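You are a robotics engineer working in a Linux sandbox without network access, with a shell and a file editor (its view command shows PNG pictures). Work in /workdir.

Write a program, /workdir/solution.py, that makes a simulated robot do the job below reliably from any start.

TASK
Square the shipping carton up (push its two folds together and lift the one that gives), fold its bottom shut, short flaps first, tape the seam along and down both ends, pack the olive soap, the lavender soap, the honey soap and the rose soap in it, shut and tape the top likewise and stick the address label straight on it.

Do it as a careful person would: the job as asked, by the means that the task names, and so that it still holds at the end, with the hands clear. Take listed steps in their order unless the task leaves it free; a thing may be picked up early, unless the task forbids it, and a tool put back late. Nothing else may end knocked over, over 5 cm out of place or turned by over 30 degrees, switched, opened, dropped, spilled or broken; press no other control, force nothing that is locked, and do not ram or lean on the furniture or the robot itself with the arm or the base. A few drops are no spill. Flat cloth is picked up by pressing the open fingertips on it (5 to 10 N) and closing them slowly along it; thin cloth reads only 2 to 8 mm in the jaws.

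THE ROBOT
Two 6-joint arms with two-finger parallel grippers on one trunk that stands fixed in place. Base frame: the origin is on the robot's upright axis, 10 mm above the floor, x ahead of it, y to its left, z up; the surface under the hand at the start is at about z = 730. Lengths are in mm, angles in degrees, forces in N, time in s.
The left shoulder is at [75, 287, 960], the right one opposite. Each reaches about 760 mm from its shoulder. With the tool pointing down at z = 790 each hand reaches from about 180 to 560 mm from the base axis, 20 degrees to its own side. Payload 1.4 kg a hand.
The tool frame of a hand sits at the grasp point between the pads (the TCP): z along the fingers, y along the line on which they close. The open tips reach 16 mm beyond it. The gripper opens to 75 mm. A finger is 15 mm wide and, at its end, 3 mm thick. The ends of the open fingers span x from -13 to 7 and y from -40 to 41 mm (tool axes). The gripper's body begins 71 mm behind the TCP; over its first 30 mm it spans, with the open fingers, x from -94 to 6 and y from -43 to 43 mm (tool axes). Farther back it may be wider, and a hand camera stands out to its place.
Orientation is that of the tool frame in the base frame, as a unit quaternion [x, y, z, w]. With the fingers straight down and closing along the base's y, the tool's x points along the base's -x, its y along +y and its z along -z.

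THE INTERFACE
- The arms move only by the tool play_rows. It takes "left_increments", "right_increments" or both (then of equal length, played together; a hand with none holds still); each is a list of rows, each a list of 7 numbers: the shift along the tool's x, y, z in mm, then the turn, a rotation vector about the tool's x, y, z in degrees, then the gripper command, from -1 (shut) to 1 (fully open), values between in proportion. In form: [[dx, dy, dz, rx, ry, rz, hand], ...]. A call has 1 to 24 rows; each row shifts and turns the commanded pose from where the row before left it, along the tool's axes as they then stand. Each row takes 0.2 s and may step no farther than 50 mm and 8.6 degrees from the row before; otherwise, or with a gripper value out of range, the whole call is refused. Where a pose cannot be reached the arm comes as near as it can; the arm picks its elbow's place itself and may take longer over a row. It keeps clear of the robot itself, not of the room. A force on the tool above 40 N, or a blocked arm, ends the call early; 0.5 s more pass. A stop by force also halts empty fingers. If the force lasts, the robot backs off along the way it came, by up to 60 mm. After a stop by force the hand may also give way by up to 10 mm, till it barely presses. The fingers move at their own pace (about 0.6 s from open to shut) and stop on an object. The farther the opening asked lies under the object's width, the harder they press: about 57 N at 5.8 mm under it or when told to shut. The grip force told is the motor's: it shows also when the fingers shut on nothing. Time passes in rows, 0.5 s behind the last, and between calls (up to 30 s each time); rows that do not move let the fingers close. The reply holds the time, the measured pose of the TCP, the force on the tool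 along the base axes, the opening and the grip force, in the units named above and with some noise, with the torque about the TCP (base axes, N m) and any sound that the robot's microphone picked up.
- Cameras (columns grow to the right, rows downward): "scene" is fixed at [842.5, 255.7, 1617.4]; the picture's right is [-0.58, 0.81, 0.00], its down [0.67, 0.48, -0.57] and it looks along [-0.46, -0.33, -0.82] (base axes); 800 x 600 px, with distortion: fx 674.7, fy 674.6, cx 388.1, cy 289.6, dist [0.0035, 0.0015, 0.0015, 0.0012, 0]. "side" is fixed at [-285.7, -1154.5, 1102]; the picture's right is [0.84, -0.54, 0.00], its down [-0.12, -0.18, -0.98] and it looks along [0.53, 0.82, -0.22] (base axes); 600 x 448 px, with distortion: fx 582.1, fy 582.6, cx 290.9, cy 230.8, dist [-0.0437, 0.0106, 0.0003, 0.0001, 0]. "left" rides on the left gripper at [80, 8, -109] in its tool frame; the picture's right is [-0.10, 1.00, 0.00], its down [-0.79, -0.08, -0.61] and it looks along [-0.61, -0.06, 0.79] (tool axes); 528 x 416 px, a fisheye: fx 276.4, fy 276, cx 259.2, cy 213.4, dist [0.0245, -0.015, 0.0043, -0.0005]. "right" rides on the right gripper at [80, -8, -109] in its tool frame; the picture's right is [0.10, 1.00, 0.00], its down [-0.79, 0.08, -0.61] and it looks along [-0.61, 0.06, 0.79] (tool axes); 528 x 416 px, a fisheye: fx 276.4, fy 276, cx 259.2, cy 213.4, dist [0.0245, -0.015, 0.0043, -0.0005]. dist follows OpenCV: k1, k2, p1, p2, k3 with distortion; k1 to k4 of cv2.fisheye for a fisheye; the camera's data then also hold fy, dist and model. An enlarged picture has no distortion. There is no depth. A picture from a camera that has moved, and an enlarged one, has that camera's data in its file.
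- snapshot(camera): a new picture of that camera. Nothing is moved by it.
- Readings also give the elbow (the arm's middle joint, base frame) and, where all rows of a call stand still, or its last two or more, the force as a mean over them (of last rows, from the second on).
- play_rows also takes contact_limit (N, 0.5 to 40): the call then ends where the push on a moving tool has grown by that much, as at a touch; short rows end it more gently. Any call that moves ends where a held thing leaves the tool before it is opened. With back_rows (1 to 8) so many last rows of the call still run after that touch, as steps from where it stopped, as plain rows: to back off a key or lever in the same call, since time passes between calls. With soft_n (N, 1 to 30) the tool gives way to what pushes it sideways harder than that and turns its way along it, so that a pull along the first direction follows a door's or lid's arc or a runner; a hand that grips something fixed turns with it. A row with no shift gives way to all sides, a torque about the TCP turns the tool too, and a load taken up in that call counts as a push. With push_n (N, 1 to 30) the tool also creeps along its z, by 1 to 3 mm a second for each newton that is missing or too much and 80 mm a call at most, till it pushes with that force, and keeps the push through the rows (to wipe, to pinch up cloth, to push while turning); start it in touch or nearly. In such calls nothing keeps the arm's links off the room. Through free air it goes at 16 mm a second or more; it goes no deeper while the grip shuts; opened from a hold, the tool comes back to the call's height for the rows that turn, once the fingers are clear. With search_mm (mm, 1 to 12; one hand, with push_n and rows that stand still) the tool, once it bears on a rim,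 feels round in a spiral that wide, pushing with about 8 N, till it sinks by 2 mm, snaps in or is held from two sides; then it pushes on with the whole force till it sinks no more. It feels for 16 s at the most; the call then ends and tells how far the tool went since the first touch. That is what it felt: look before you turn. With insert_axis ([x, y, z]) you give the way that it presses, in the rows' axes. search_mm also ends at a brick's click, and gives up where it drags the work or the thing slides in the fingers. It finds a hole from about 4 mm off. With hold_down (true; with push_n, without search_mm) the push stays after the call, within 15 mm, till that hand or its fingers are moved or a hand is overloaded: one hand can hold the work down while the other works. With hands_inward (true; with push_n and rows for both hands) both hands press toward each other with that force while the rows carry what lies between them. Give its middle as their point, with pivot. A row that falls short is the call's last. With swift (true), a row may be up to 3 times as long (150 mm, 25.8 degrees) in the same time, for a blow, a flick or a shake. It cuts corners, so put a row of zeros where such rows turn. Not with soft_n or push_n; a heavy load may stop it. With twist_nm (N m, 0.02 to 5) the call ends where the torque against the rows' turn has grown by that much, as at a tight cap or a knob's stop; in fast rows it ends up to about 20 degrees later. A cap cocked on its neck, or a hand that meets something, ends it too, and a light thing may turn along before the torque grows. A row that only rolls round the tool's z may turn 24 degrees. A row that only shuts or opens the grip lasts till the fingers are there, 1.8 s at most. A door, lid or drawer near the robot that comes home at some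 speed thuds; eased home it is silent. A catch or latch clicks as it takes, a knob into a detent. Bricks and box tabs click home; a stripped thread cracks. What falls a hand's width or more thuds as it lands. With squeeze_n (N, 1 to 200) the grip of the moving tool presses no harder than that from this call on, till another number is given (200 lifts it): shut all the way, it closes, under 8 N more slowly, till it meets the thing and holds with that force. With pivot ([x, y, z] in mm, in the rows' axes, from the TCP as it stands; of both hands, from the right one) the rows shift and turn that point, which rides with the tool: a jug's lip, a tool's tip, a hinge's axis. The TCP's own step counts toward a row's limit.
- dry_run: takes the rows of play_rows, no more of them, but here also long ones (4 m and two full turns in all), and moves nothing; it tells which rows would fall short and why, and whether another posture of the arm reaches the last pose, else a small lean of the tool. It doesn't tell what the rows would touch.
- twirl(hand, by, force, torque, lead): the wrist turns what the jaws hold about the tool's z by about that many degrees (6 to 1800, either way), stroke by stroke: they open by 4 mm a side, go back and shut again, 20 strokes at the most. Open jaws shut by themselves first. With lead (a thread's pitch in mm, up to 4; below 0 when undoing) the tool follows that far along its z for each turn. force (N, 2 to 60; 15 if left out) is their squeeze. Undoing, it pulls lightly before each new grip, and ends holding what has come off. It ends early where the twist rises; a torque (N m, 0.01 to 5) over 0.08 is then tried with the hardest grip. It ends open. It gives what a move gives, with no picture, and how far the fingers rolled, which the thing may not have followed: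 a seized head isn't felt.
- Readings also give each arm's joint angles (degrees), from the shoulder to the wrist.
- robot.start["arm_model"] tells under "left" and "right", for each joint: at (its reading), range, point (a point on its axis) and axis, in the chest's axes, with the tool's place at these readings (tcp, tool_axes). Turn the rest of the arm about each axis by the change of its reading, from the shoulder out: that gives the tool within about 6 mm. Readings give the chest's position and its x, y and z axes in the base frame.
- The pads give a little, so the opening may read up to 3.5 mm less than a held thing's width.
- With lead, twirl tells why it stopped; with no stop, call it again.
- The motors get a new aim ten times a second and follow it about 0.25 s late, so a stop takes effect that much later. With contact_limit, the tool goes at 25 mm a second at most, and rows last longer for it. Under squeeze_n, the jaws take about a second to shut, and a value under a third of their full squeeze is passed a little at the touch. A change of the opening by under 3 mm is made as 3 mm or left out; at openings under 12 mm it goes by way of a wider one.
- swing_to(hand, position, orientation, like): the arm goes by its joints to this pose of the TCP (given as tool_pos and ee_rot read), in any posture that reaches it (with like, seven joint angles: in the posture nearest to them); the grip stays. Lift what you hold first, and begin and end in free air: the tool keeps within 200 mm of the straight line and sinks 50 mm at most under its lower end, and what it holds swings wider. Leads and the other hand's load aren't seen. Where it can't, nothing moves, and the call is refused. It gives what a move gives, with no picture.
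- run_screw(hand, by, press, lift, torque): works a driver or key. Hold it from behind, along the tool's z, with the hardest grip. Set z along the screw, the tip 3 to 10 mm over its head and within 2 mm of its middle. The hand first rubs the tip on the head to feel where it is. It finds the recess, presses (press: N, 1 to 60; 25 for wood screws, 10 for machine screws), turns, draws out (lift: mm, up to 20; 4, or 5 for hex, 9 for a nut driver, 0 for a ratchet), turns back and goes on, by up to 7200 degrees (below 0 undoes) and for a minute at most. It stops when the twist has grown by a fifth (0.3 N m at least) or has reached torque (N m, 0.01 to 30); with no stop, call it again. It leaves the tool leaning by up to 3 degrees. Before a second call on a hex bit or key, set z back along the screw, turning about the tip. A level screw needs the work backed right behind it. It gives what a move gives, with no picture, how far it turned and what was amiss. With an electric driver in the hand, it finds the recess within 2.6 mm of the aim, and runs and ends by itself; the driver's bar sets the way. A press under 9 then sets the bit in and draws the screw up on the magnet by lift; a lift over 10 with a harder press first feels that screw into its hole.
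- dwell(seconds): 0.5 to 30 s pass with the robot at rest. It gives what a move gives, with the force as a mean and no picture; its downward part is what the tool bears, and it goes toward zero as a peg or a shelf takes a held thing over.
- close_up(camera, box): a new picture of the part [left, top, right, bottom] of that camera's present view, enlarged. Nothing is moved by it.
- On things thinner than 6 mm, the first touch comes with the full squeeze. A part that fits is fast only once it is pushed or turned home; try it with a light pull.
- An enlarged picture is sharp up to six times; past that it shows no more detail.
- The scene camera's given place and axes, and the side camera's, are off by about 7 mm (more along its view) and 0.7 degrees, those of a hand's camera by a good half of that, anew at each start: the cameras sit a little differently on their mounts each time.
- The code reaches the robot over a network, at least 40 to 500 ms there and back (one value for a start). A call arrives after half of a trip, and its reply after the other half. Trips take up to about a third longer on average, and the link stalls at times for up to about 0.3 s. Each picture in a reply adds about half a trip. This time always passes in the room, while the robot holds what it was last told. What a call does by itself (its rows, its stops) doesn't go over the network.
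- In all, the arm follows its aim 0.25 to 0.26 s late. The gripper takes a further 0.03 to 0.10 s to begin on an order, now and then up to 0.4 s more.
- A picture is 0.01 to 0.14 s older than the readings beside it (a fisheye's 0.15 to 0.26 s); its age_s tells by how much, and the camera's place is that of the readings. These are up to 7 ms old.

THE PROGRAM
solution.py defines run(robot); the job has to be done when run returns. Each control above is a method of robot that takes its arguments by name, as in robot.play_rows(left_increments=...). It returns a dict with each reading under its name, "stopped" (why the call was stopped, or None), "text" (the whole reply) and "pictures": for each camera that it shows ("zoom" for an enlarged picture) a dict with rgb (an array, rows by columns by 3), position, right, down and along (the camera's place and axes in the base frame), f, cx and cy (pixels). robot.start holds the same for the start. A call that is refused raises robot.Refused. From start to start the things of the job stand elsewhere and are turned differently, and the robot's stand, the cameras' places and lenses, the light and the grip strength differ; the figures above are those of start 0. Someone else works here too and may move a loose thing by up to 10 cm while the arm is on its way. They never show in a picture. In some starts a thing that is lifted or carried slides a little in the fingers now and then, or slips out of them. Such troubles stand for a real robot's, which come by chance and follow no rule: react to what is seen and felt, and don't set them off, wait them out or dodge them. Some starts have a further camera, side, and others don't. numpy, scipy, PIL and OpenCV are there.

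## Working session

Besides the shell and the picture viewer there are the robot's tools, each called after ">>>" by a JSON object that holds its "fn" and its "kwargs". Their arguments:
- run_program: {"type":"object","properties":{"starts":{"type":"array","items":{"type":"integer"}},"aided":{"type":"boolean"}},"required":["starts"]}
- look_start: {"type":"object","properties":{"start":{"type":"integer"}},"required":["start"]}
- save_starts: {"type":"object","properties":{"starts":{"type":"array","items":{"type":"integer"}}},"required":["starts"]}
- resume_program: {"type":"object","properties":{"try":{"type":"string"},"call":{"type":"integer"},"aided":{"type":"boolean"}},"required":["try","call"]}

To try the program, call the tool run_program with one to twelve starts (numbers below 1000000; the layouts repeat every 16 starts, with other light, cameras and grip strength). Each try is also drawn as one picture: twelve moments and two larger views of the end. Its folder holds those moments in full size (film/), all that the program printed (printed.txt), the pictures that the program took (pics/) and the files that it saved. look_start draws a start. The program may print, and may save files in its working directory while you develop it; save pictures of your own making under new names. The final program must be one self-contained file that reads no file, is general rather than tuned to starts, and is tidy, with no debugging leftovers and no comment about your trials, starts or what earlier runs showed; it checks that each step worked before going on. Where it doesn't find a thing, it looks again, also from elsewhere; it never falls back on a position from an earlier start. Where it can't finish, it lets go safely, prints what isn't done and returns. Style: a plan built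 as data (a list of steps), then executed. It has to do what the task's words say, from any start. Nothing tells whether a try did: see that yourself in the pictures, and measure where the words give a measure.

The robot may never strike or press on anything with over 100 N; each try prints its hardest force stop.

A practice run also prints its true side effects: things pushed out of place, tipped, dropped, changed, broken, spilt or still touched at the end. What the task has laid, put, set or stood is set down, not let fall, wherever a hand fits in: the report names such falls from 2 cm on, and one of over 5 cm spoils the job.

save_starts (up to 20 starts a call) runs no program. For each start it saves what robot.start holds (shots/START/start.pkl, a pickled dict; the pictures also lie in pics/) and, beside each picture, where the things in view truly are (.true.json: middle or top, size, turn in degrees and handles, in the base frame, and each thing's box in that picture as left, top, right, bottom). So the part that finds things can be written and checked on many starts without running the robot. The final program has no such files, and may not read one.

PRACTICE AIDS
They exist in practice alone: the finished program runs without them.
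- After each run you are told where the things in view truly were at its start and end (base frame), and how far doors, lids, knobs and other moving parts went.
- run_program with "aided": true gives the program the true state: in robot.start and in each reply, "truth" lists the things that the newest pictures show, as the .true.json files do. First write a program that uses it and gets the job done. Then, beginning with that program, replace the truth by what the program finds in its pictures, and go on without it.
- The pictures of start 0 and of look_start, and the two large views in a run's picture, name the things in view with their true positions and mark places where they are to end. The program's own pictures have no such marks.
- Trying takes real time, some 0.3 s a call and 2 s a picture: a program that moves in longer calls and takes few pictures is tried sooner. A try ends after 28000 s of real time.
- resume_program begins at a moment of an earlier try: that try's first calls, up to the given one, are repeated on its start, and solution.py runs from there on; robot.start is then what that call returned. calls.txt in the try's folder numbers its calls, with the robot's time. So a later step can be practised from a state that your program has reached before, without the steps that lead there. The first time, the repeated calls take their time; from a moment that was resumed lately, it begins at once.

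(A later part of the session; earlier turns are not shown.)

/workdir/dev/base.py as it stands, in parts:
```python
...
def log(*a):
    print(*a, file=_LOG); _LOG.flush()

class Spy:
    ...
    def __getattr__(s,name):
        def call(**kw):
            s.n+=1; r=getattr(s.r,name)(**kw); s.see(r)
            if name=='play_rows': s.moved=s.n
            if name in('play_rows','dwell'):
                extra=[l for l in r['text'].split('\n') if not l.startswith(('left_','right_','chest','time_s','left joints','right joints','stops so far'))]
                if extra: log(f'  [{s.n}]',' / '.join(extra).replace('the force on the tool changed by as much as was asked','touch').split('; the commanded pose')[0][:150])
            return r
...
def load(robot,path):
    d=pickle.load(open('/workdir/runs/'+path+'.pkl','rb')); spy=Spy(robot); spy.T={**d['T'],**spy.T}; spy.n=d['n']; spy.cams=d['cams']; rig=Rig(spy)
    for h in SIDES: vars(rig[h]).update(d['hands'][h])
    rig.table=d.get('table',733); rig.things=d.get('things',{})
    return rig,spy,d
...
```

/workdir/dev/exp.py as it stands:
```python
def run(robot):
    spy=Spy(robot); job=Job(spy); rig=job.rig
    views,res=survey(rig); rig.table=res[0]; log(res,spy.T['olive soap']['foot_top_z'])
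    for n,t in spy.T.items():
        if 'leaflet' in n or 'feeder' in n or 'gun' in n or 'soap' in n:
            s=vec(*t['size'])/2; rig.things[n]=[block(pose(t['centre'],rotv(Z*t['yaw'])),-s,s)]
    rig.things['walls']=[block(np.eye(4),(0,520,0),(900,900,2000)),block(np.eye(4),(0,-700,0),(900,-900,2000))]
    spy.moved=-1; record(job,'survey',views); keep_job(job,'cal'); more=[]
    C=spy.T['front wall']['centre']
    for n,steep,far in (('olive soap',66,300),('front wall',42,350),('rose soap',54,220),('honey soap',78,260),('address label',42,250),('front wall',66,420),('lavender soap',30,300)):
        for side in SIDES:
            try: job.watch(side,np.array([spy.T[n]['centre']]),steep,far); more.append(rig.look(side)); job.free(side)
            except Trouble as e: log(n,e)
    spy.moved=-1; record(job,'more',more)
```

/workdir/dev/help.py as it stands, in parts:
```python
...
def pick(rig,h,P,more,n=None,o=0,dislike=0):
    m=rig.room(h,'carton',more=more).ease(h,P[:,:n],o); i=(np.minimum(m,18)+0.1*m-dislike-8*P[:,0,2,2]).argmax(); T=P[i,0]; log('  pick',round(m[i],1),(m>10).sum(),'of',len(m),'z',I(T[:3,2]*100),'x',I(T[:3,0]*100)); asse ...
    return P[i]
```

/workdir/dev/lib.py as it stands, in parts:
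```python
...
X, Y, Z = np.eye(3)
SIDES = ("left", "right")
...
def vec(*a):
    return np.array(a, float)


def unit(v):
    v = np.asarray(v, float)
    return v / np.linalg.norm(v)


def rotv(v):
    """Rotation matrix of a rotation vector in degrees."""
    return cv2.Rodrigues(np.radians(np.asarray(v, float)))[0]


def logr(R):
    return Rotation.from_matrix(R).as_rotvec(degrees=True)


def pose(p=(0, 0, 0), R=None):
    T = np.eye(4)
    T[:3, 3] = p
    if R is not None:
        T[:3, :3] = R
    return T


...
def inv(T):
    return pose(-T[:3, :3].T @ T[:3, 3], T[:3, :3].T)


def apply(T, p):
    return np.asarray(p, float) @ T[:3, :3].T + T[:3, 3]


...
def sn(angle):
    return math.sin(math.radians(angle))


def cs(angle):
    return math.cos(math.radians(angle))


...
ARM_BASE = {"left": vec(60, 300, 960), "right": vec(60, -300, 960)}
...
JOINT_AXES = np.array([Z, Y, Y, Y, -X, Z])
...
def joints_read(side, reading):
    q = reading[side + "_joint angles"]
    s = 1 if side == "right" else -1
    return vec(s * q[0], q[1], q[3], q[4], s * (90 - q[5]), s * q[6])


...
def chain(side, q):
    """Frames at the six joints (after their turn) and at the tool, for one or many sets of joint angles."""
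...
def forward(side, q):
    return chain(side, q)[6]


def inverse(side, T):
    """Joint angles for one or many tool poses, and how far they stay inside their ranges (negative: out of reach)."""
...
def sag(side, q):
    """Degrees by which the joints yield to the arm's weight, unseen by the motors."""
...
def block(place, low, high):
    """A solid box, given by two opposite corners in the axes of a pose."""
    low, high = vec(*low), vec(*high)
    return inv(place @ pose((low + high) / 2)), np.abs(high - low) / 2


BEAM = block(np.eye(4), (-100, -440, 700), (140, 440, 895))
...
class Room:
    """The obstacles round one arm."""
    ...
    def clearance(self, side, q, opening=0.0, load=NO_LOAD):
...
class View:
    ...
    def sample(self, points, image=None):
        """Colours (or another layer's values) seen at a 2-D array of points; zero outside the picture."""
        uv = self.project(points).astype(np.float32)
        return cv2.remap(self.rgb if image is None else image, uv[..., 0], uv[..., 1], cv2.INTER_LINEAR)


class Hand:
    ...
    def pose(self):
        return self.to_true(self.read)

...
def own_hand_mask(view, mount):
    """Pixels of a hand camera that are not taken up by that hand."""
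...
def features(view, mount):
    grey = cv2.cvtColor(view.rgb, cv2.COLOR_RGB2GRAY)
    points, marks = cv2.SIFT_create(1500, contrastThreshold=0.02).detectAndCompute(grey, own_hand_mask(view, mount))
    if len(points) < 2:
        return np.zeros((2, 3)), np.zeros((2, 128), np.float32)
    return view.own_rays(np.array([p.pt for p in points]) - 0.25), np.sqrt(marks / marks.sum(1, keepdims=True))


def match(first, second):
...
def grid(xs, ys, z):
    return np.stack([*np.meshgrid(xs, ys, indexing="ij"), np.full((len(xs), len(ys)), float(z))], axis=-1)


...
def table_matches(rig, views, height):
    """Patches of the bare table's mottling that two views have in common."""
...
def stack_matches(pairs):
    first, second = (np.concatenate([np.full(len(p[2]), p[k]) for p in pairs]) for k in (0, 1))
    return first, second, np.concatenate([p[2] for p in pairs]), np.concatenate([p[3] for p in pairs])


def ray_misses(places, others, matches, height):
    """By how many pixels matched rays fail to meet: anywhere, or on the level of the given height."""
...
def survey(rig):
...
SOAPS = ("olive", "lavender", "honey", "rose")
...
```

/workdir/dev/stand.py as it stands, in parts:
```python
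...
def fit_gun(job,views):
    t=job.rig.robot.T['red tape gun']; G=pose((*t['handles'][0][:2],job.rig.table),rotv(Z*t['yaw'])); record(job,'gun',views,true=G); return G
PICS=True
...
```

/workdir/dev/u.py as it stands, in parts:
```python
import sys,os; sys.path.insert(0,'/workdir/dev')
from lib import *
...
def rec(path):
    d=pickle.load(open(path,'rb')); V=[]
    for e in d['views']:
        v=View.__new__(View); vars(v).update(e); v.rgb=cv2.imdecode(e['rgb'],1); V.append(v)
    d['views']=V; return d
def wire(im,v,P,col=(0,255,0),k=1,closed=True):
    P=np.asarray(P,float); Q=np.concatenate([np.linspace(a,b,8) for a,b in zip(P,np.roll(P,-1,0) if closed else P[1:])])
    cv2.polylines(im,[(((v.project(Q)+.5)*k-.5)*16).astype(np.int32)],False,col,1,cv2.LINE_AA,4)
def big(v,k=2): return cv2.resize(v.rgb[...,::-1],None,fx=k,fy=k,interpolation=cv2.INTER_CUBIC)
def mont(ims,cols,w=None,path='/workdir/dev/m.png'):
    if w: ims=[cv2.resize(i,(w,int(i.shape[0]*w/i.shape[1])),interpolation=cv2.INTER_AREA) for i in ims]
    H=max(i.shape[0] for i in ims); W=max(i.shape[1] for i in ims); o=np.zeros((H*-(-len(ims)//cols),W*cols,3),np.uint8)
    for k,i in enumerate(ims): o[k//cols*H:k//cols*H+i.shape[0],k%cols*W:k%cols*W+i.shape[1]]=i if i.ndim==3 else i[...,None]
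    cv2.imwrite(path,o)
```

```bash
cd /workdir
cat runs/046_*/log.txt | cut -c1-120; cat >> dev/u.py <<'E'
def tpose(t): return pose(t['centre'],rotv(Z*t['yaw']))
def top(t): s=vec(*t['size'])/2; return apply(tpose(t),[s*(a,b,1) for a,b in ((-1,-1),(1,-1),(1,1),(-1,1))])
E
python3 - <<'E'
import sys,warnings; sys.path.insert(0,'/workdir/dev'); warnings.simplefilter('ignore')
from u import *
ims=[]
for f in sorted(glob.glob('/workdir/runs/046_*/rec*survey.pkl')):
    d=rec(f); P=grid(np.arange(1100,0,-3.),np.arange(800,-800,-3.),d['table']); L=[]
    for v in d['views']:
        c=v.sample(P).astype('f'); ok=v.sample(P,own_hand_mask(v,d['hands'][v.side]['mount']))==255; c[~ok]=np.nan; L.append(c)
    im=np.nan_to_num(np.nanmedian(L,0)).astype(np.uint8)[...,::-1].copy()
    for n,t in d['allT'].items():
        if 'size' in t and 'centre' in t:
            p=top(t); cv2.polylines(im,[np.c_[(800-p[:,1])/3,(1100-p[:,0])/3].round().astype(np.int32)],True,(0,255,0))
    cv2.putText(im,f.split('/')[3],(5,15),0,.5,(255,255,255)); ims.append(im)
mont(ims,3)
E
```

```text
  [11] the left forearm leant on something, up to 27 N / stopped in row 4 (left hand): the arm was blocked
(np.float64(723.5039033687801), 220, np.float64(0.20353318945554172)) [730.0, 763.0]
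KEPT cal at call 51
(np.float64(745.353577672598), 165, np.float64(0.24442422262482638)) [749.0, 782.0]
KEPT cal at call 51
  [7] the left forearm leant on something, up to 14 N
  [8] the left forearm leant on something, up to 14 N
  [11] the left forearm leant on something, up to 17 N / stopped in row 2 (left hand): the arm was blocked (forearm on s
(np.float64(725.3136284647734), 285, np.float64(0.18797004217030713)) [732.0, 765.0]
KEPT cal at call 51
(np.float64(734.9282944288556), 201, np.float64(0.2761115749301664)) [740.0, 773.0]
KEPT cal at call 51
  [7] the left forearm leant on something, up to 38 N / hardest press of base, trunk or arm so far: 33 N / stopped in ro
  [8] the left forearm leant on something, up to 10 N / hardest press of base, trunk or arm so far: 33 N
  [11] the left forearm leant on something, up to 32 N / hardest press of base, trunk or arm so far: 33 N / stopped in r
  [12] the left forearm leant on something, up to 12 N / hardest press of base, trunk or arm so far: 33 N
  [15] the left forearm leant on something, up to 25 N / hardest press of base, trunk or arm so far: 33 N / stopped in r
  [16] hardest press of base, trunk or arm so far: 33 N
  [19] the left forearm leant on something, up to 6 N / hardest press of base, trunk or arm so far: 33 N
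  [20] hardest press of base, trunk or arm so far: 33 N
  [23] hardest press of base, trunk or arm so far: 33 N
  [24] hardest press of base, trunk or arm so far: 33 N
  [27] hardest press of base, trunk or arm so far: 33 N
  [28] hardest press of base, trunk or arm so far: 33 N
  [31] hardest press of base, trunk or arm so far: 33 N
  [32] hardest press of base, trunk or arm so far: 33 N
  [35] hardest press of base, trunk or arm so far: 33 N
  [36] hardest press of base, trunk or arm so far: 33 N
  [39] hardest press of base, trunk or arm so far: 33 N
  [40] hardest press of base, trunk or arm so far: 33 N
  [43] hardest press of base, trunk or arm so far: 33 N
  [44] hardest press of base, trunk or arm so far: 33 N
  [47] hardest press of base, trunk or arm so far: 33 N
  [48] hardest press of base, trunk or arm so far: 33 N
(np.float64(743.5949578203416), 199, np.float64(0.22199430179055007)) [750.0, 783.0]
  [51] hardest press of base, trunk or arm so far: 33 N
KEPT cal at call 51
  [52] hardest press of base, trunk or arm so far: 33 N
  [53] hardest press of base, trunk or arm so far: 33 N
  [55] hardest press of base, trunk or arm so far: 33 N
  [56] hardest press of base, trunk or arm so far: 33 N
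  [57] hardest press of base, trunk or arm so far: 33 N
  [59] hardest press of base, trunk or arm so far: 33 N
  [60] hardest press of base, trunk or arm so far: 33 N
  [61] hardest press of base, trunk or arm so far: 33 N
  [63] hardest press of base, trunk or arm so far: 33 N
  [64] hardest press of base, trunk or arm so far: 33 N
  [65] hardest press of base, trunk or arm so far: 33 N
  [67] hardest press of base, trunk or arm so far: 33 N
  [68] hardest press of base, trunk or arm so far: 33 N
  [69] hardest press of base, trunk or arm so far: 33 N
  [71] hardest press of base, trunk or arm so far: 33 N
  [72] hardest press of base, trunk or arm so far: 33 N
  [73] hardest press of base, trunk or arm so far: 33 N
  [75] hardest press of base, trunk or arm so far: 33 N
  [76] hardest press of base, trunk or arm so far: 33 N
  [77] hardest press of base, trunk or arm so far: 33 N
  [79] hardest press of base, trunk or arm so far: 33 N
  [80] hardest press of base, trunk or arm so far: 33 N
  [81] hardest press of base, trunk or arm so far: 33 N
  [83] hardest press of base, trunk or arm so far: 33 N
  [84] hardest press of base, trunk or arm so far: 33 N
  [85] hardest press of base, trunk or arm so far: 33 N
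  [87] hardest press of base, trunk or arm so far: 33 N
  [88] hardest press of base, trunk or arm so far: 33 N
  [89] hardest press of base, trunk or arm so far: 33 N
  [91] hardest press of base, trunk or arm so far: 33 N
  [92] hardest press of base, trunk or arm so far: 33 N
  [93] hardest press of base, trunk or arm so far: 33 N
  [95] hardest press of base, trunk or arm so far: 33 N
  [96] hardest press of base, trunk or arm so far: 33 N
  [97] hardest press of base, trunk or arm so far: 33 N
  [99] hardest press of base, trunk or arm so far: 33 N
  [100] hardest press of base, trunk or arm so far: 33 N
  [101] hardest press of base, trunk or arm so far: 33 N
  [103] hardest press of base, trunk or arm so far: 33 N
  [104] hardest press of base, trunk or arm so far: 33 N
  [105] hardest press of base, trunk or arm so far: 33 N
  [107] hardest press of base, trunk or arm so far: 33 N
(np.float64(742.1248724632368), 77, np.float64(0.2778371378273433)) [748.0, 781.0]
KEPT cal at call 51
```

View /workdir/dev/m.png

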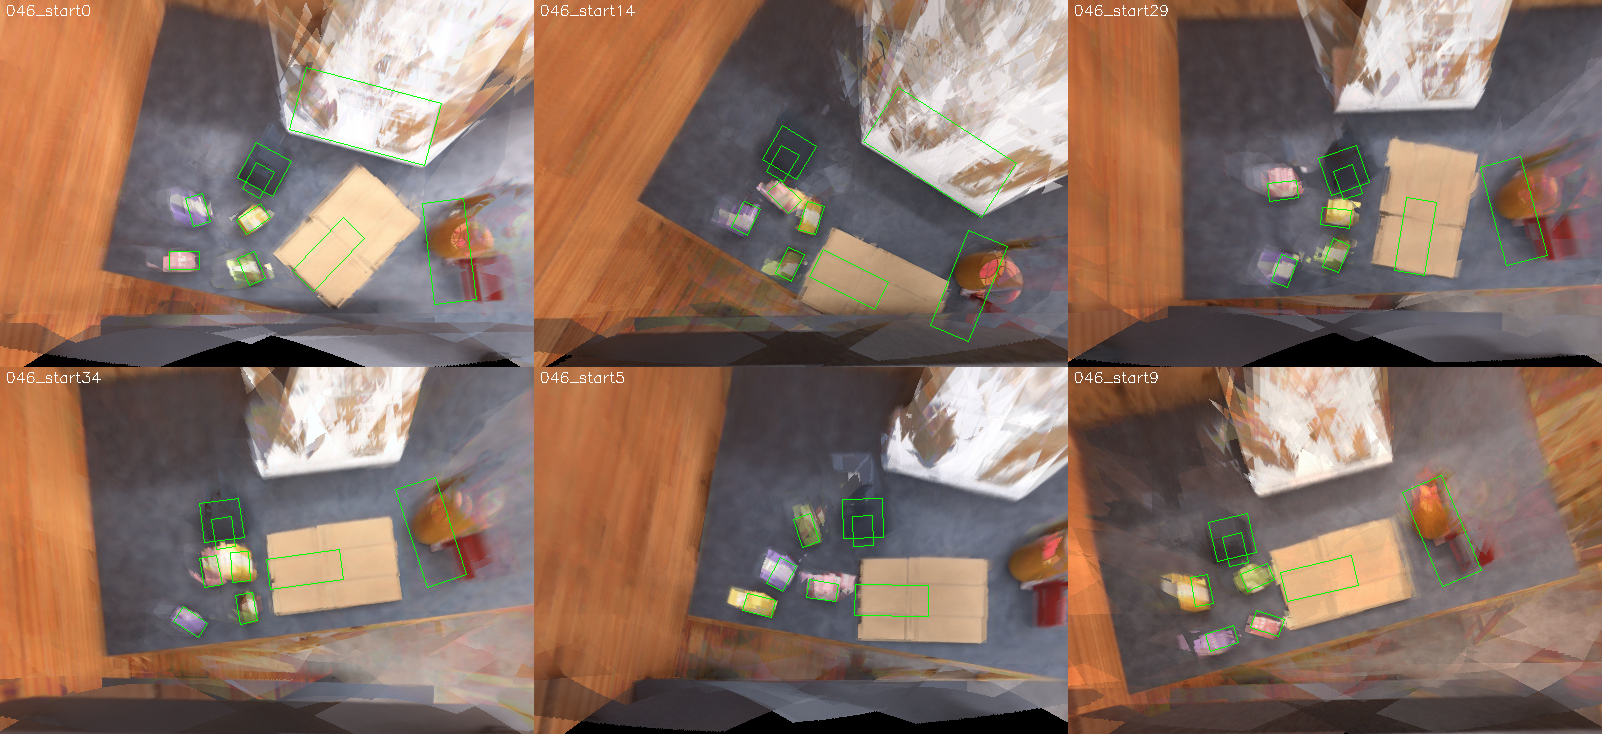

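```bash
cd /workdir
sed -i "s/'stops so far'))/'stops so far','hardest'))/" dev/base.py; head -4 runs/008_start7/log.txt | cut -c1-100; cat > dev/t2.py <<'E'
import sys,warnings; sys.path.insert(0,'/workdir/dev'); warnings.simplefilter('ignore')
from u import *
import types
for f in sorted(glob.glob('/workdir/runs/046_*/rec*survey.pkl')):
    d=rec(f); m=rec(glob.glob(os.path.dirname(f)+'/rec*more.pkl')[0]); rig={h:types.SimpleNamespace(**d['hands'][h]) for h in SIDES}
    V=d['views']+m['views']; z=d['table']; M=table_matches(rig,V,z); n=len(V)
    # per-view plan shift that explains the matches
    A=np.zeros((len(M),n)); b=np.zeros((len(M),2))
    for k,(i,j,p,q) in enumerate(M):
        e=[]
        for v,r in ((V[i],p),(V[j],q)): r=v.place[:3,:3]@r[0]; e.append(v.place[:3,3]+r*(z-v.place[2,3])/r[2])
        A[k,i]=-1; A[k,j]=1; b[k]=(e[1]-e[0])[:2]
    w=np.ones(len(M))
    for _ in range(8):
        x=np.linalg.solve(A.T@(A*w[:,None])+.02*np.eye(n),A.T@(b*w[:,None])); w=1/(1+((A@x-b)**2).sum(1))
    c=np.abs(A).sum(0); e=np.linalg.norm(x,axis=1)
    print(f.split('/')[3],len(M),'survey',e[:24][c[:24]>5].round(1).max(),'more',e[24:][c[24:]>5])
    print('   ',*[np.r_[rig[h].offsets,rig[h].mount_error[:3,3]] for h in SIDES])
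E
python3 dev/t2.py
```

```text
  [71] stopped in row 8 (left hand): touch
[-119.3   -0.3   -0.3]
  [72] stopped in row 8 (right hand): touch
[271.6  -0.    2. ]
046_start0 304 survey 2.3 more [4.1 3.  0.2 3.6 1.4 2.6 4.8 3.  2.7]
    [ 0.3 -0.1  0.1  0.7 -1.   0.3  0.5 -0.3 -7.7] [ 0.3 -0.4  0.2 -0.1  0.3  2.6  1.7  3.  -8.6]
046_start14 207 survey 2.3 more [5.2 3.2 4.9 2.4]
    [ 0.3 -0.4 -0.5  1.7  1.5  0.3  0.9  1.   9.2] [ 1.5 -0.4 -0.5 -0.4 -1.7 -1.7  2.7  0.8  0.8]
046_start29 355 survey 1.7 more [4.8 2.5 5.2 1.5 2.1 2.9 5.5 0.5]
    [-1.1 -0.3 -0.7 -3.1 -0.9  1.1 -3.2  0.9 -3.9] [ -1.4  -0.5   0.2  -0.8   0.6  -2.3   0.2  -1.6 -12.5]
046_start34 305 survey 6.3 more [5.3 4.9 1.5 2.7 3.2 2.3 2.6 0.7 7.4]
    [-1.3 -0.4 -0.4 -1.4 -1.   2.1  4.5 -0.9  4. ] [-1.6 -0.1 -0.3  2.1  0.4 -0.   1.3 -1.4 -4.5]
046_start5 323 survey 2.1 more [1.  6.8 2.  3.3 2.2 1.6 2.6 1.8]
    [-0.2 -0.6  0.5 -1.7 -1.8 -3.9  2.  -0.5 -1.9] [-0.1 -0.5  0.1 -0.6 -1.4 -2.5  1.1  3.4  1.3]
046_start9 134 survey 2.2 more [1.1 4.  3.9 1.8 3.2]
    [ 1.3  0.   0.3  2.1 -0.3 -2.   0.4 -2.4 -2.6] [ 1.6 -0.4  0.3 -1.6 -0.4  0.1 -0.1  6.  -3.5]
```

```bash
cd /workdir && cat > dev/ba5.py <<'E'
# linearised BA per start: information on per-view (6 camera-frame errors + focal scale) and table height
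import sys,warnings,types; sys.path.insert(0,'/workdir/dev'); warnings.simplefilter('ignore')
from u import *
out=[]
for f in sorted(glob.glob('/workdir/runs/'+sys.argv[1]+'_*/rec*survey.pkl')):
    d=rec(f); m=rec(glob.glob(os.path.dirname(f)+'/rec*more.pkl')[0]); rig={h:types.SimpleNamespace(**d['hands'][h]) for h in SIDES}
    V=d['views']+m['views']; z=d['table']; n=len(V); P0=np.array([v.place for v in V])
    F=[features(v,rig[v.side].mount) for v in V]; pairs=[(i,j,*match(F[i],F[j])) for i in range(n) for j in range(i)]
    sets=[(stack_matches([(i,j,a[::1+len(a)//60],b[::1+len(a)//60]) for i,j,a,b in pairs if len(a)>6]),False)]
    def zoom(r,s):
        t=np.arccos(r[:,2:])*(1+s[:,None]/100); return np.c_[r[:,:2]/np.linalg.norm(r[:,:2],axis=1)[:,None]*np.sin(t),np.cos(t)]
    pl=lambda e:np.array([P@pose(a[:3],rotv(a[3:6])) for P,a in zip(P0,e)])
    x=np.zeros(7*n+1); pr=1/np.r_[np.tile([3,3,3,.4,.4,.4,.01],n),30]**2
    for it,scale in enumerate((4,2,1,1,.7,.7,.7)):
        e=x[:-1].reshape(n,7); now=pl(e)
        for v,P in zip(V,now): v.place=P
        if it==3: sets.append((stack_matches(table_matches(rig,V,z+x[-1])),True))
        N=np.zeros((7*n+1,)*2); g=np.zeros(7*n+1)
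        for M,t in sets:
            h=z+x[-1] if t else None; miss=ray_misses(now,now,M,h); nd=[pl(e+.01*k) for k in np.eye(7)[:6]]; s=np.full(len(miss),.01)
            mv=[ray_misses(P,now,M,h) for P in nd]+[ray_misses(now,now,(M[0],M[1],zoom(M[2],s),M[3]),h)]+[ray_misses(now,P,M,h) for P in nd]+[ray_misses(now,now,(*M[:3],zoom(M[3],s)),h),ray_misses(now,now,M,h+.01) if t else miss]
            S=(np.stack(mv,-1)-miss[...,None])/.01; W=S/(1+(miss**2).sum(1)/scale**2)[:,None,None]**(1+(it>4)); p=M[0]*n+M[1]
            for k in np.unique(p):
                o=np.r_[7*(k//n)+np.arange(7),7*(k%n)+np.arange(7),7*n]; w=W[p==k].reshape(-1,15).T; N[np.ix_(o,o)]+=w@S[p==k].reshape(-1,15); g[o]+=w@miss[p==k].ravel()
        x0=x; x=x-np.linalg.solve(N+np.diag(pr),g+pr*x)
    out.append(dict(N=N,g=g,now=now,z=z+x0[-1],zt=d['allT']['olive soap']['foot_top_z'][0],side=[v.side for v in V],q=[inverse(v.side,v.read)[0] for v in V],mount={h:rig[h].mount for h in SIDES},name=f.split('/')[3]))
    print(f.split('/')[3],[len(M[0]) for M,t in sets],np.median(np.abs(ray_misses(now,now,sets[0][0],None))).round(2),x[:-1].reshape(n,7).std(0).round(2).tolist())
pickle.dump(out,open('/workdir/dev/ba5.pkl','wb'))
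E
time python3 dev/ba5.py 046
cat > dev/ba6.py <<'E'
import sys; sys.path.insert(0,'/workdir/dev')
from u import *
import lib
from scipy.optimize import minimize
D=pickle.load(open('/workdir/dev/ba5.pkl','rb')); lib.JOINT_GIVE=np.ones(6)
def err(A,B): T=inv(A)@B; return np.r_[T[:3,3],logr(T[:3,:3]),0]
for d in D:
    n=len(d['q']); cols={}; base=np.zeros(7*n+1)
    def add(g,key,k,v): cols.setdefault((g,key),np.zeros(7*n+1))[7*k:7*k+7]+=v
    last={}
    for k,(h,q,P) in enumerate(zip(d['side'],d['q'],d['now'])):
        M=d['mount'][h]; C=forward(h,q)@M; base[7*k:7*k+7]=err(P,C); tq=sag(h,q); Fr=chain(h,q)
        for j in range(6):
            J=(err(P,forward(h,q+np.eye(6)[j]*.1)@M)-err(P,C))*10
            add(f'zero',(h,j),k,J); add(f'play{j}',k,k,J); add(f'give{j}',h,k,J*tq[j]); add(f'lash{j}',h,k,J*np.tanh(tq[j]/.03))
            add('ecc',(h,j,0),k,J*sn(q[j])); add('ecc',(h,j,1),k,J*cs(q[j]))
            for a in range(3):
                ax=Fr[j][:3,a]; add('link',(h,j,a),k,np.r_[P[:3,:3].T@ax,0,0,0,0])
                add('twist',(h,j,a),k,np.r_[P[:3,:3].T@np.cross(ax,P[:3,3]-Fr[j][:3,3])*np.pi/180,P[:3,:3].T@ax,0])
        for a in range(3):
            add('base',(h,a),k,np.r_[P[a,:3],0,0,0,0]); ax=np.eye(3)[a]; add('basetilt',(h,a),k,np.r_[P[:3,:3].T@np.cross(ax,P[:3,3]-ARM_BASE[h])*np.pi/180,P[a,:3],0])
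        for a in range(7): add(['mxy','mxy','mz','mr','mr','mr','focal'][a],(h,a),k,np.eye(7)[a])
    cols[('z',0)]=np.eye(7*n+1)[-1]; d['keys']=list(cols); S=np.array(list(cols.values())).T
    d['H']=S.T@d['N']@S*6; d['b']=S.T@(d['g']+d['N']@base)*6; d['S']=S; d['base']=base
G=sorted({k[0] for k in D[0]['keys']}); s0={g:.1 for g in G}; s0.update(zero=1.5,mxy=2.5,mz=6,mr=.4,z=30,link=.5,base=1)
def ev(ls,show=False):
    tot=0; grad=np.zeros(len(G)); X=[]
    for d in D:
        gi=np.array([G.index(k[0]) for k in d['keys']]); s=np.exp(ls)[gi]; A=np.eye(len(s))+d['H']*s*s[:,None]; Ai=np.linalg.inv(A); y=-Ai@(s*d['b'])
        tot+=.5*np.linalg.slogdet(A)[1]+.5*y@(s*d['b']); np.add.at(grad,gi,1-np.diag(Ai)-y*y); X.append(dict(zip(d['keys'],y*s)))
    return X if show else (tot,grad)
r=minimize(ev,np.log([s0[g] for g in G]),jac=True,method='L-BFGS-B',options=dict(maxiter=60)); print({g:round(float(v),2) for g,v in zip(G,np.exp(r.x))})
np.set_printoptions(precision=2)
for d,x in zip(D,ev(r.x,True)):
    print(d['name'],round(d['z']+x['z',0]-d['zt'],1))
    for h in SIDES: print('  ',vec(*[x['zero',(h,j)] for j in range(6)]),vec(*[x[f'give{j}',h] for j in range(1,6)]),vec(*[x[f'lash{j}',h] for j in range(1,6)]),round(x['focal',(h,6)],2))
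E
time python3 dev/ba6.py
```

```text
046_start0 [10295, 305] 0.19 [0.99, 0.94, 0.82, 0.15, 0.16, 0.13, 0.0]
046_start14 [8478, 219] 0.25 [1.07, 1.15, 0.76, 0.14, 0.17, 0.08, 0.0]
046_start29 [12783, 354] 0.19 [0.84, 0.93, 0.87, 0.16, 0.15, 0.11, 0.0]
046_start34 [12546, 292] 0.15 [0.83, 0.79, 0.74, 0.19, 0.13, 0.12, 0.0]
046_start5 [10738, 323] 0.19 [0.82, 0.95, 0.91, 0.1, 0.15, 0.12, 0.0]
046_start9 [11412, 134] 0.25 [0.69, 0.56, 1.09, 0.09, 0.18, 0.09, 0.0]
{'base': 1.47, 'basetilt': 0.6, 'ecc': 0.02, 'focal': 0.06, 'give0': 0.1, 'give1': 0.03, 'give2': 0.06, 'give3': 0.29, 'give4': 0.46, 'give5': 0.1, 'lash0': 0.1, 'lash1': 0.04, 'lash2': 0.09, 'lash3': 0.09, 'lash4': 0.11, 'lash5': 0.1, 'link': 0.35, 'mr': 0.23, 'mxy': 2.48, 'mz': 6.42, 'play0': 0.14, 'play1': 0.05, 'play2': 0.05, 'play3': 0.07, 'play4': 0.08, 'play5': 0.11, 'twist': 0.01, 'z': 4.94, 'zero': 1.25}
046_start0 -0.6
   [ 0.16  0.68 -0.51  1.24 -1.18  0.26] [ 0.02  0.07  0.16  0.56 -0.  ] [ 0.   -0.    0.1  -0.02 -0.  ] -0.03
   [-0.51  0.55  0.47 -0.12  0.23  2.67] [ 0.04  0.07  0.32  0.58 -0.  ] [ 0.01  0.    0.05  0.11 -0.  ] 0.07
046_start14 -0.9
   [ 0.16  0.4  -0.44  1.69  1.49  0.52] [0.03 0.01 0.33 0.16 0.  ] [ 0.   -0.    0.01  0.16  0.  ] -0.01
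   [ 0.95  0.13 -0.2  -0.49 -1.84 -1.93] [0.05 0.01 0.29 0.04 0.  ] [ 0.   -0.    0.09  0.06  0.  ] 0.02
046_start29 -1.2
   [-0.56  0.72 -0.34 -3.13 -0.97  1.12] [0.03 0.05 0.3  0.39 0.  ] [ 0.   -0.    0.03  0.16  0.  ] 0.09
   [-1.39 -0.64  0.74 -0.5   0.63 -2.36] [ 0.04  0.04  0.29  0.42 -0.  ] [-0.    0.    0.06  0.02 -0.  ] 0.01
046_start34 0.2
   [-0.9   0.06 -0.09 -1.28 -1.07  2.06] [ 0.03 -0.01  0.29  0.24 -0.  ] [ 0.   -0.    0.09  0.1  -0.  ] -0.02
   [-0.89  0.96  0.05  2.07  0.41 -0.09] [ 0.03  0.04  0.28  0.55 -0.  ] [ 0.    0.    0.01  0.03 -0.  ] -0.04
046_start5 -2.8
   [ 0.15  0.11  0.43 -1.23 -2.1  -3.93] [0.03 0.   0.3  0.39 0.  ] [0.   0.   0.04 0.06 0.  ] -0.01
   [ 0.2   0.32  0.31 -0.53 -1.34 -2.53] [0.03 0.04 0.26 0.45 0.  ] [0.   0.   0.06 0.03 0.  ] 0.01
046_start9 -2.5
   [ 0.53  0.73  0.1   2.46 -0.34 -1.91] [0.02 0.05 0.26 0.46 0.  ] [0.   0.   0.08 0.07 0.  ] -0.02
   [ 1.28  0.54  0.21 -1.53 -0.4   0.07] [0.03 0.05 0.2  0.34 0.  ] [ 0.    0.   -0.01  0.06  0.  ] -0.07
real	0m26.310s
user	0m33.205s
sys	0m2.818s

real	0m3.828s
user	0m6.945s
sys	0m0.062s
```

```bash
cd /workdir && python3 - <<'E'
s=open('dev/ba6.py').read()
s=s[:s.index("for d,x in zip(D,ev(r.x,True)):")]+'''C={j:[] for j in range(6)}
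for d,x in zip(D,ev(r.x,True)):
    print(d['name'],*[np.r_[[x['basetilt',(h,j)] for j in range(2)],[x['base',(h,j)] for j in range(3)]] for h in SIDES])
    for k in range(2,24):
        for j in range(6): C[j].append((np.sign(round((d['q'][k][j]-d['q'][k-2][j])/3)),x[f'play{j}',k]))
print([ (round(np.mean([a*b for a,b in C[j]]),3),round(np.std([b for a,b in C[j]]),3)) for j in range(6)])
'''
exec(s.replace("; print({g:","; ({g:"))
E
```

```text
046_start0 [ 0.23 -0.63  0.52  1.48 -0.75] [ 0.1  -1.33 -0.5  -1.27 -0.27]
046_start14 [-0.09 -0.12  0.29 -2.02  0.12] [ 0.21 -0.28  0.03  2.05 -0.61]
046_start29 [ 0.02 -1.15 -0.26 -0.7  -0.08] [-0.11 -0.33  0.67  0.88 -0.56]
046_start34 [ 0.06 -0.42 -0.44  0.06 -0.29] [-0.09 -1.26  0.52 -0.05 -0.31]
046_start5 [ 0.28 -0.53 -0.04  1.07 -0.25] [ 0.09 -0.67  0.32 -0.93 -0.32]
046_start9 [ 0.08 -0.66  0.55  1.18 -1.26] [ 0.03 -0.68 -0.46 -0.99  0.73]
[(np.float64(-0.07), np.float64(0.133)), (np.float64(-0.002), np.float64(0.031)), (np.float64(-0.001), np.float64(0.031)), (np.float64(-0.004), np.float64(0.043)), (np.float64(-0.017), np.float64(0.061)), (np.float64(-0.0), np.float64(0.094))]
```

```bash
cd /workdir && cat > dev/design.py <<'E'
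import sys; sys.path.insert(0,'/workdir/dev')
from u import *
rng=np.random.default_rng(1)
D=pickle.load(open('/workdir/dev/ba5.pkl','rb'))[0]['mount']
S0=[pickle.load(open(f'/workdir/shots/{i}/start.pkl','rb')) for i in range(16)]
for h in SIDES: q=np.array([joints_read(h,s) for s in S0]); p=np.array([s[h+'_tool_pos'] for s in S0]); print(h,q.min(0),q.max(0),p.min(0),p.max(0))
I4=np.eye(4); wall=block(pose((60,385,0),rotv(Z*-15)),(-900,0,0),(1500,500,2500))
sol=[BEAM,wall,block(I4,(560,-900,0),(900,900,1030)),block(I4,(470,-900,0),(900,-400,1030)),block(I4,(100,-900,0),(900,900,850)),block(I4,(-150,-170,0),(130,170,1700))]
def J(h,q,M):
    Fr=chain(h,q); P=Fr[6]@M; c=[]
    rot=lambda ax,o:np.r_[np.cross(ax,P[:3,3]-o)*np.pi/180,ax]
    c+=[rot(Fr[j][:3,:3]@JOINT_AXES[j],Fr[j][:3,3]) for j in range(6)]
    c+=[np.r_[P[:3,a],0,0,0] for a in range(3)]+[np.r_[0,0,0,P[:3,a]] for a in range(3)]
    c+=[np.r_[a,0,0,0] for a in (X,Y,Z)]+[rot(a,ARM_BASE[h]) for a in (X,Y)]
    return np.array(c).T,P
sp=vec(.9,.6,.5,1.8,1.4,2.2,2.5,2.5,6.5,.3,.3,.3,30,30,30,.3,.5); play=vec(.14,.05,.05,.07,.08,.11); res={}
for h in SIDES:
    lo,hi=((-58,-12),(-35,35))[h=='right']
    q=np.round(rng.uniform((lo,-35,55,-40,-70,-110),(hi,50,160,80,70,110),(30000,6))/5)*5; P=forward(h,q)@D[h]; a=P[:,:3,:3]@unit((0,-.3,1)); t=P[:,:3,3]+a*((740-P[:,2,3])/a[:,2])[:,None]
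    ok=(a[:,2]<-.55)&(t[:,0]>300)&(t[:,0]<650)&(t[:,1]>(-250 if h=='left' else -560))&(t[:,1]<(260 if h=='left' else 50))&(inverse(h,forward(h,q))[1]>7)&(np.abs(inverse(h,forward(h,q))[0]-q).max(1)<1)
    q=q[ok]; t=t[ok]; mid=block(I4,(0,-900,0),(900,-40,2000)) if h=='left' else block(I4,(0,-40,0),(900,900,2000)); ok=Room(700,sol+[mid]).clearance(h,q,75)>25; q=q[ok][:1500]; t=t[ok][:1500]
    W=np.zeros((17,17)); work=rng.uniform((lo,0,70,-20,-50,-110),(hi,50,130,80,50,110),(200,6)); ref=J(h,work.mean(0),I4)[0][:3]; ref[:,6:12]=0
    for w in work:
        j,P=J(h,w,D[h]); e=j[:3]+np.cross(j[3:].T*np.pi/180,350*P[:3,2]).T-ref; k=J(h,w,I4)[0][:3]; k[:,6:12]=0; k-=ref; W+=(e.T@e+k.T@k)/200
    info=[]
    for w in q:
        j=J(h,w,D[h])[0]; C=np.diag([.6]*3+[.07]*3)**2+(j[:,:6]*play**2)@j[:,:6].T; info.append(j.T@np.linalg.solve(C,j))
    info=np.array(info); pick=list(range(14))
    for _ in range(5):
        for k in range(14):
            A=np.diag(1/sp**2)+info[pick[:k]+pick[k+1:]].sum(0); c=np.einsum('nij,ji->n',np.linalg.inv(A+info),W); c+=99*(np.abs(q[:,None]-q[pick[:k]+pick[k+1:]]).max(2).min(1)<30); pick[k]=c.argmin()
    Q=q[pick]; cost=lambda o:np.abs(np.diff(np.vstack([joints_read(h,S0[0]),Q[o]]),axis=0)).max(1).sum(); o=np.argsort(Q[:,5])
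    for _ in range(6000):
        i,j=sorted(rng.integers(0,15,2)); n=np.r_[o[:i],o[i:j][::-1],o[j:]]
        if cost(n)<=cost(o): o=n
    res[h]=Q[o]; print(h,len(q),np.sqrt(c.min()),cost(o),t[pick][o][:,:2].round(-1).astype(int).tolist()); print([tuple(r) for r in Q[o].astype(int).tolist()])
    print('clear',min(Room(700,sol+[mid]).clearance(h,np.linspace(a,b,20),75).min() for a,b in zip(Q[o],Q[o][1:])),min(Room(700,sol[:1]+sol[2:]).clearance(h,np.linspace(joints_read(h,s),Q[o][0],20),75).min() for s in S0))
E
time python3 dev/design.py
```

```text
left [-46.1  -2.7  80.   68.7  -0.5 -45.8] [ 37.   23.6 106.   85.    0.5  36.7] [248.   34.6 948.3] [ 382.1  475.9 1016.4]
right [ 3.4  7.9 78.  69.1 -0.2  3.1] [ 48.   24.7 102.8  87.6   0.5  47.7] [ 266.1 -280.3  946. ] [ 347.8  -14.6 1029.8]
left 129 1.0914306470377664 674.6 [[580, -90], [320, -220], [500, -190], [410, -200], [370, 250], [600, 130], [620, 80], [520, 250], [340, -140], [480, 210], [650, 130], [470, 250], [520, -60], [490, -190]]
[(-20, -5, 75, 80, -25, -75), (-20, 30, 80, 75, -50, -20), (-20, 10, 115, 25, -40, -35), (-20, 5, 130, 10, -50, -105), (-25, 15, 100, 70, 15, -90), (-30, 10, 110, 30, 15, -80), (-35, 0, 90, 65, 10, -45), (-30, 35, 75, 70, 30, -10), (-35, 5, 85, 70, -15, 85), (-30, 40, 70, 75, 20, 95), (-35, -5, 75, 75, 25, 110), (-35, -5, 130, 35, 30, 105), (-35, -5, 125, 20, 0, 75), (-30, 0, 125, 10, -20, 105)]
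clear 17.424658394111802 -7.13084928690045
right 785 0.8970813776469015 751.5 [[450, -430], [310, -410], [480, -500], [600, 10], [320, -50], [560, -530], [520, 10], [580, -250], [390, -560], [390, -410], [620, -520], [590, 20], [310, 40], [650, -470]]
[(20, 25, 90, 75, -35, 70), (30, -15, 130, 70, -30, 95), (-30, 0, 80, 80, 10, 100), (0, -35, 105, 70, 35, 105), (-30, 5, 140, 60, 55, 70), (-30, -15, 145, 5, 10, 100), (-5, -5, 145, 10, 50, 50), (-35, 20, 90, 70, 40, -25), (-35, 15, 85, 70, -5, -95), (20, 35, 90, 75, -35, -65), (30, 0, 145, 5, -65, -95), (25, -35, 105, 65, -5, -95), (15, -30, 140, 45, 30, -90), (-20, -20, 155, -10, 0, -95)]
clear -12.41327960408347 -17.648898691223295
real	0m2.750s
user	0m2.827s
sys	0m0.092s
```

```bash
cd /workdir && python3 - <<'E'
s=open('dev/design.py').read()
s=s.replace("(30000,6)","(30000 if h=='right' else 200000,6)").replace("(900,-40,2000)","(900,-70,2000)").replace("(0,-40,0)","(0,-70,0)")
s=s.replace("Q=q[pick]; cost=lambda o:np.abs(np.diff(np.vstack([joints_read(h,S0[0]),Q[o]]),axis=0)).max(1).sum()","Q=q[pick]; pen=np.array([[10*max(0,15-Room(700,sol+[mid]).clearance(h,np.linspace(a,b,12),75).min()) for b in Q] for a in Q]); cost=lambda o:pen[o[:-1],o[1:]].sum()+np.abs(np.diff(np.vstack([joints_read(h,S0[0]),Q[o]]),axis=0)).max(1).sum()")
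s=s.replace("for h in SIDES: q=np","for h in (): q=np")
open('dev/design.py','w').write(s)
E
python3 dev/design.py
```

```text
left 1034 0.9634276852548859 769.6 [[580, -90], [420, -170], [310, 40], [430, 250], [600, 220], [650, -180], [330, -240], [580, 230], [480, 210], [650, 130], [350, -130], [530, -210], [550, 250], [620, -30]]
[(-20, -5, 75, 80, -25, -75), (-35, 0, 75, 75, -25, -110), (-25, 40, 75, 80, -20, -90), (-35, 0, 105, 70, 20, -75), (-30, -5, 140, 5, 25, -110), (-20, 20, 120, -10, -35, -85), (-20, 10, 120, 35, -55, -35), (-35, 40, 60, 80, 35, 15), (-30, 40, 70, 75, 20, 95), (-35, -5, 75, 75, 25, 110), (-25, 40, 65, 75, -35, 70), (-35, -5, 75, 80, -5, 35), (-35, -5, 130, 30, 35, 30), (-35, -5, 145, -15, 10, 100)]
clear 17.03689703594472 -7.13084928690045
right 723 0.8879144878085989 746.5 [[570, -500], [400, -480], [360, -460], [580, -490], [530, 40], [390, -60], [370, 10], [360, -300], [510, -540], [300, -560], [600, -60], [390, -60], [530, -500], [610, -80]]
[(5, 25, 70, 75, -25, 70), (-25, -30, 105, 80, 5, 90), (25, -15, 130, 65, -35, 90), (-25, -20, 155, -5, 10, 100), (10, -25, 150, 10, 35, 95), (-35, 20, 120, 75, 55, 35), (20, -30, 145, 35, 25, 10), (20, 30, 90, 75, -15, -50), (35, 0, 140, 45, -65, -40), (-25, -25, 110, 75, -20, -100), (25, -35, 100, 70, -10, -105), (5, 20, 95, 65, 30, -90), (-35, -15, 130, 30, 10, -80), (15, -10, 155, -20, 5, -100)]
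clear 16.247962077327884 -17.648898691223295
```

```bash
cd /workdir && cat > dev/t2.py <<'E'
import sys,warnings; sys.path.insert(0,'/workdir/dev'); warnings.simplefilter('ignore')
from u import *
ims=[]
for f in sorted(glob.glob('/workdir/runs/046_*/rec*survey.pkl')):
    d=rec(f); m=rec(glob.glob(os.path.dirname(f)+'/rec*more.pkl')[0]); T=d['allT']; dz=d['table']-T['olive soap']['foot_top_z'][0]
    P={n:apply(tpose(T[n+' soap']),[(29,0,16),(-29,0,16)]) for n in SOAPS}; C=tpose(T['front wall'])
    P['card']=apply(C,[(-40,20,8),(150,-80,8)]); P['table']=apply(C,[(100,150,0),(285,0,0)]); g=T['red tape gun']; G=pose(g['handles'][0],rotv(Z*g['yaw'])); P['red']=apply(G,[(0,0,14),(114,45,27)]); P['roll']=apply(G,[(114,68,24)]); P['leaf']=apply(tpose(T['carton leaflet']),[(0,-85,-115)]) if 'carton leaflet' in T else P['table']
    for h in SIDES:
        im=np.full((260,266,3),40,np.uint8); cv2.line(im,(50,0),(50,300),(90,90,90)); cv2.line(im,(0,70),(300,70),(90,90,90)); lum={'card':[],'table':[]}
        for v in d['views']+m['views']:
            if v.side!=h: continue
            k=own_hand_mask(v,d['hands'][h]['mount']); b=cv2.blur(v.rgb,(3,3))
            for n,p in P.items():
                p=(p+dz*Z)[None]
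                for c,o,q in zip(v.sample(p,b)[0],v.sample(p,k)[0],p[0]):
                    if o==255 and np.linalg.norm(q-v.place[:3,3])<600:
                        l=np.log(c+4.); cv2.circle(im,(int(50+150*(l[0]-l[1])),int(70-150*(l[2]-l[1]))),2,[int(a) for a in c[::-1]*(2 if n=='table' else 1.)],-1)
                        if n in lum: lum[n].append(c[1])
        cv2.putText(im,f.split('/')[3][9:]+h[0]+' '+' '.join(str(np.percentile(x,(10,90)).astype(int)) for x in lum.values()),(5,250),0,.4,(255,255,255)); ims.append(im)
mont(ims,6); a=cv2.imread('/workdir/dev/m.png')
F=sorted(glob.glob('/workdir/runs/04[345]_*/rec*box.pkl')); mont([v.rgb[...,::-1] for f in F for v in rec(f)['views']][:12],6,266); cv2.imwrite('/workdir/dev/m.png',np.vstack([a,cv2.imread('/workdir/dev/m.png')]))
E
python3 dev/t2.py
```

```text
Traceback (most recent call last):
  File "/workdir/dev/t2.py", line 7, in <module>
    P['card']=apply(C,[(-40,20,8),(150,-80,8)]); P['table']=apply(C,[(100,150,0),(285,0,0)]); g=T['red tape gun']; G=pose(g['handles'][0],rotv(Z*g['yaw'])); P['red']=apply(G,[(0,0,14),(114,45,27)]); P['roll']=apply(G,[(114,68,24)]); P['leaf']=apply(tpose(T['carton leaflet']),[(0,-85,-115)]) if 'carton leaflet' in T else P['table']
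                                                                                                ~^^^^^^^^^^^^^^^^
KeyError: 'red tape gun'
```

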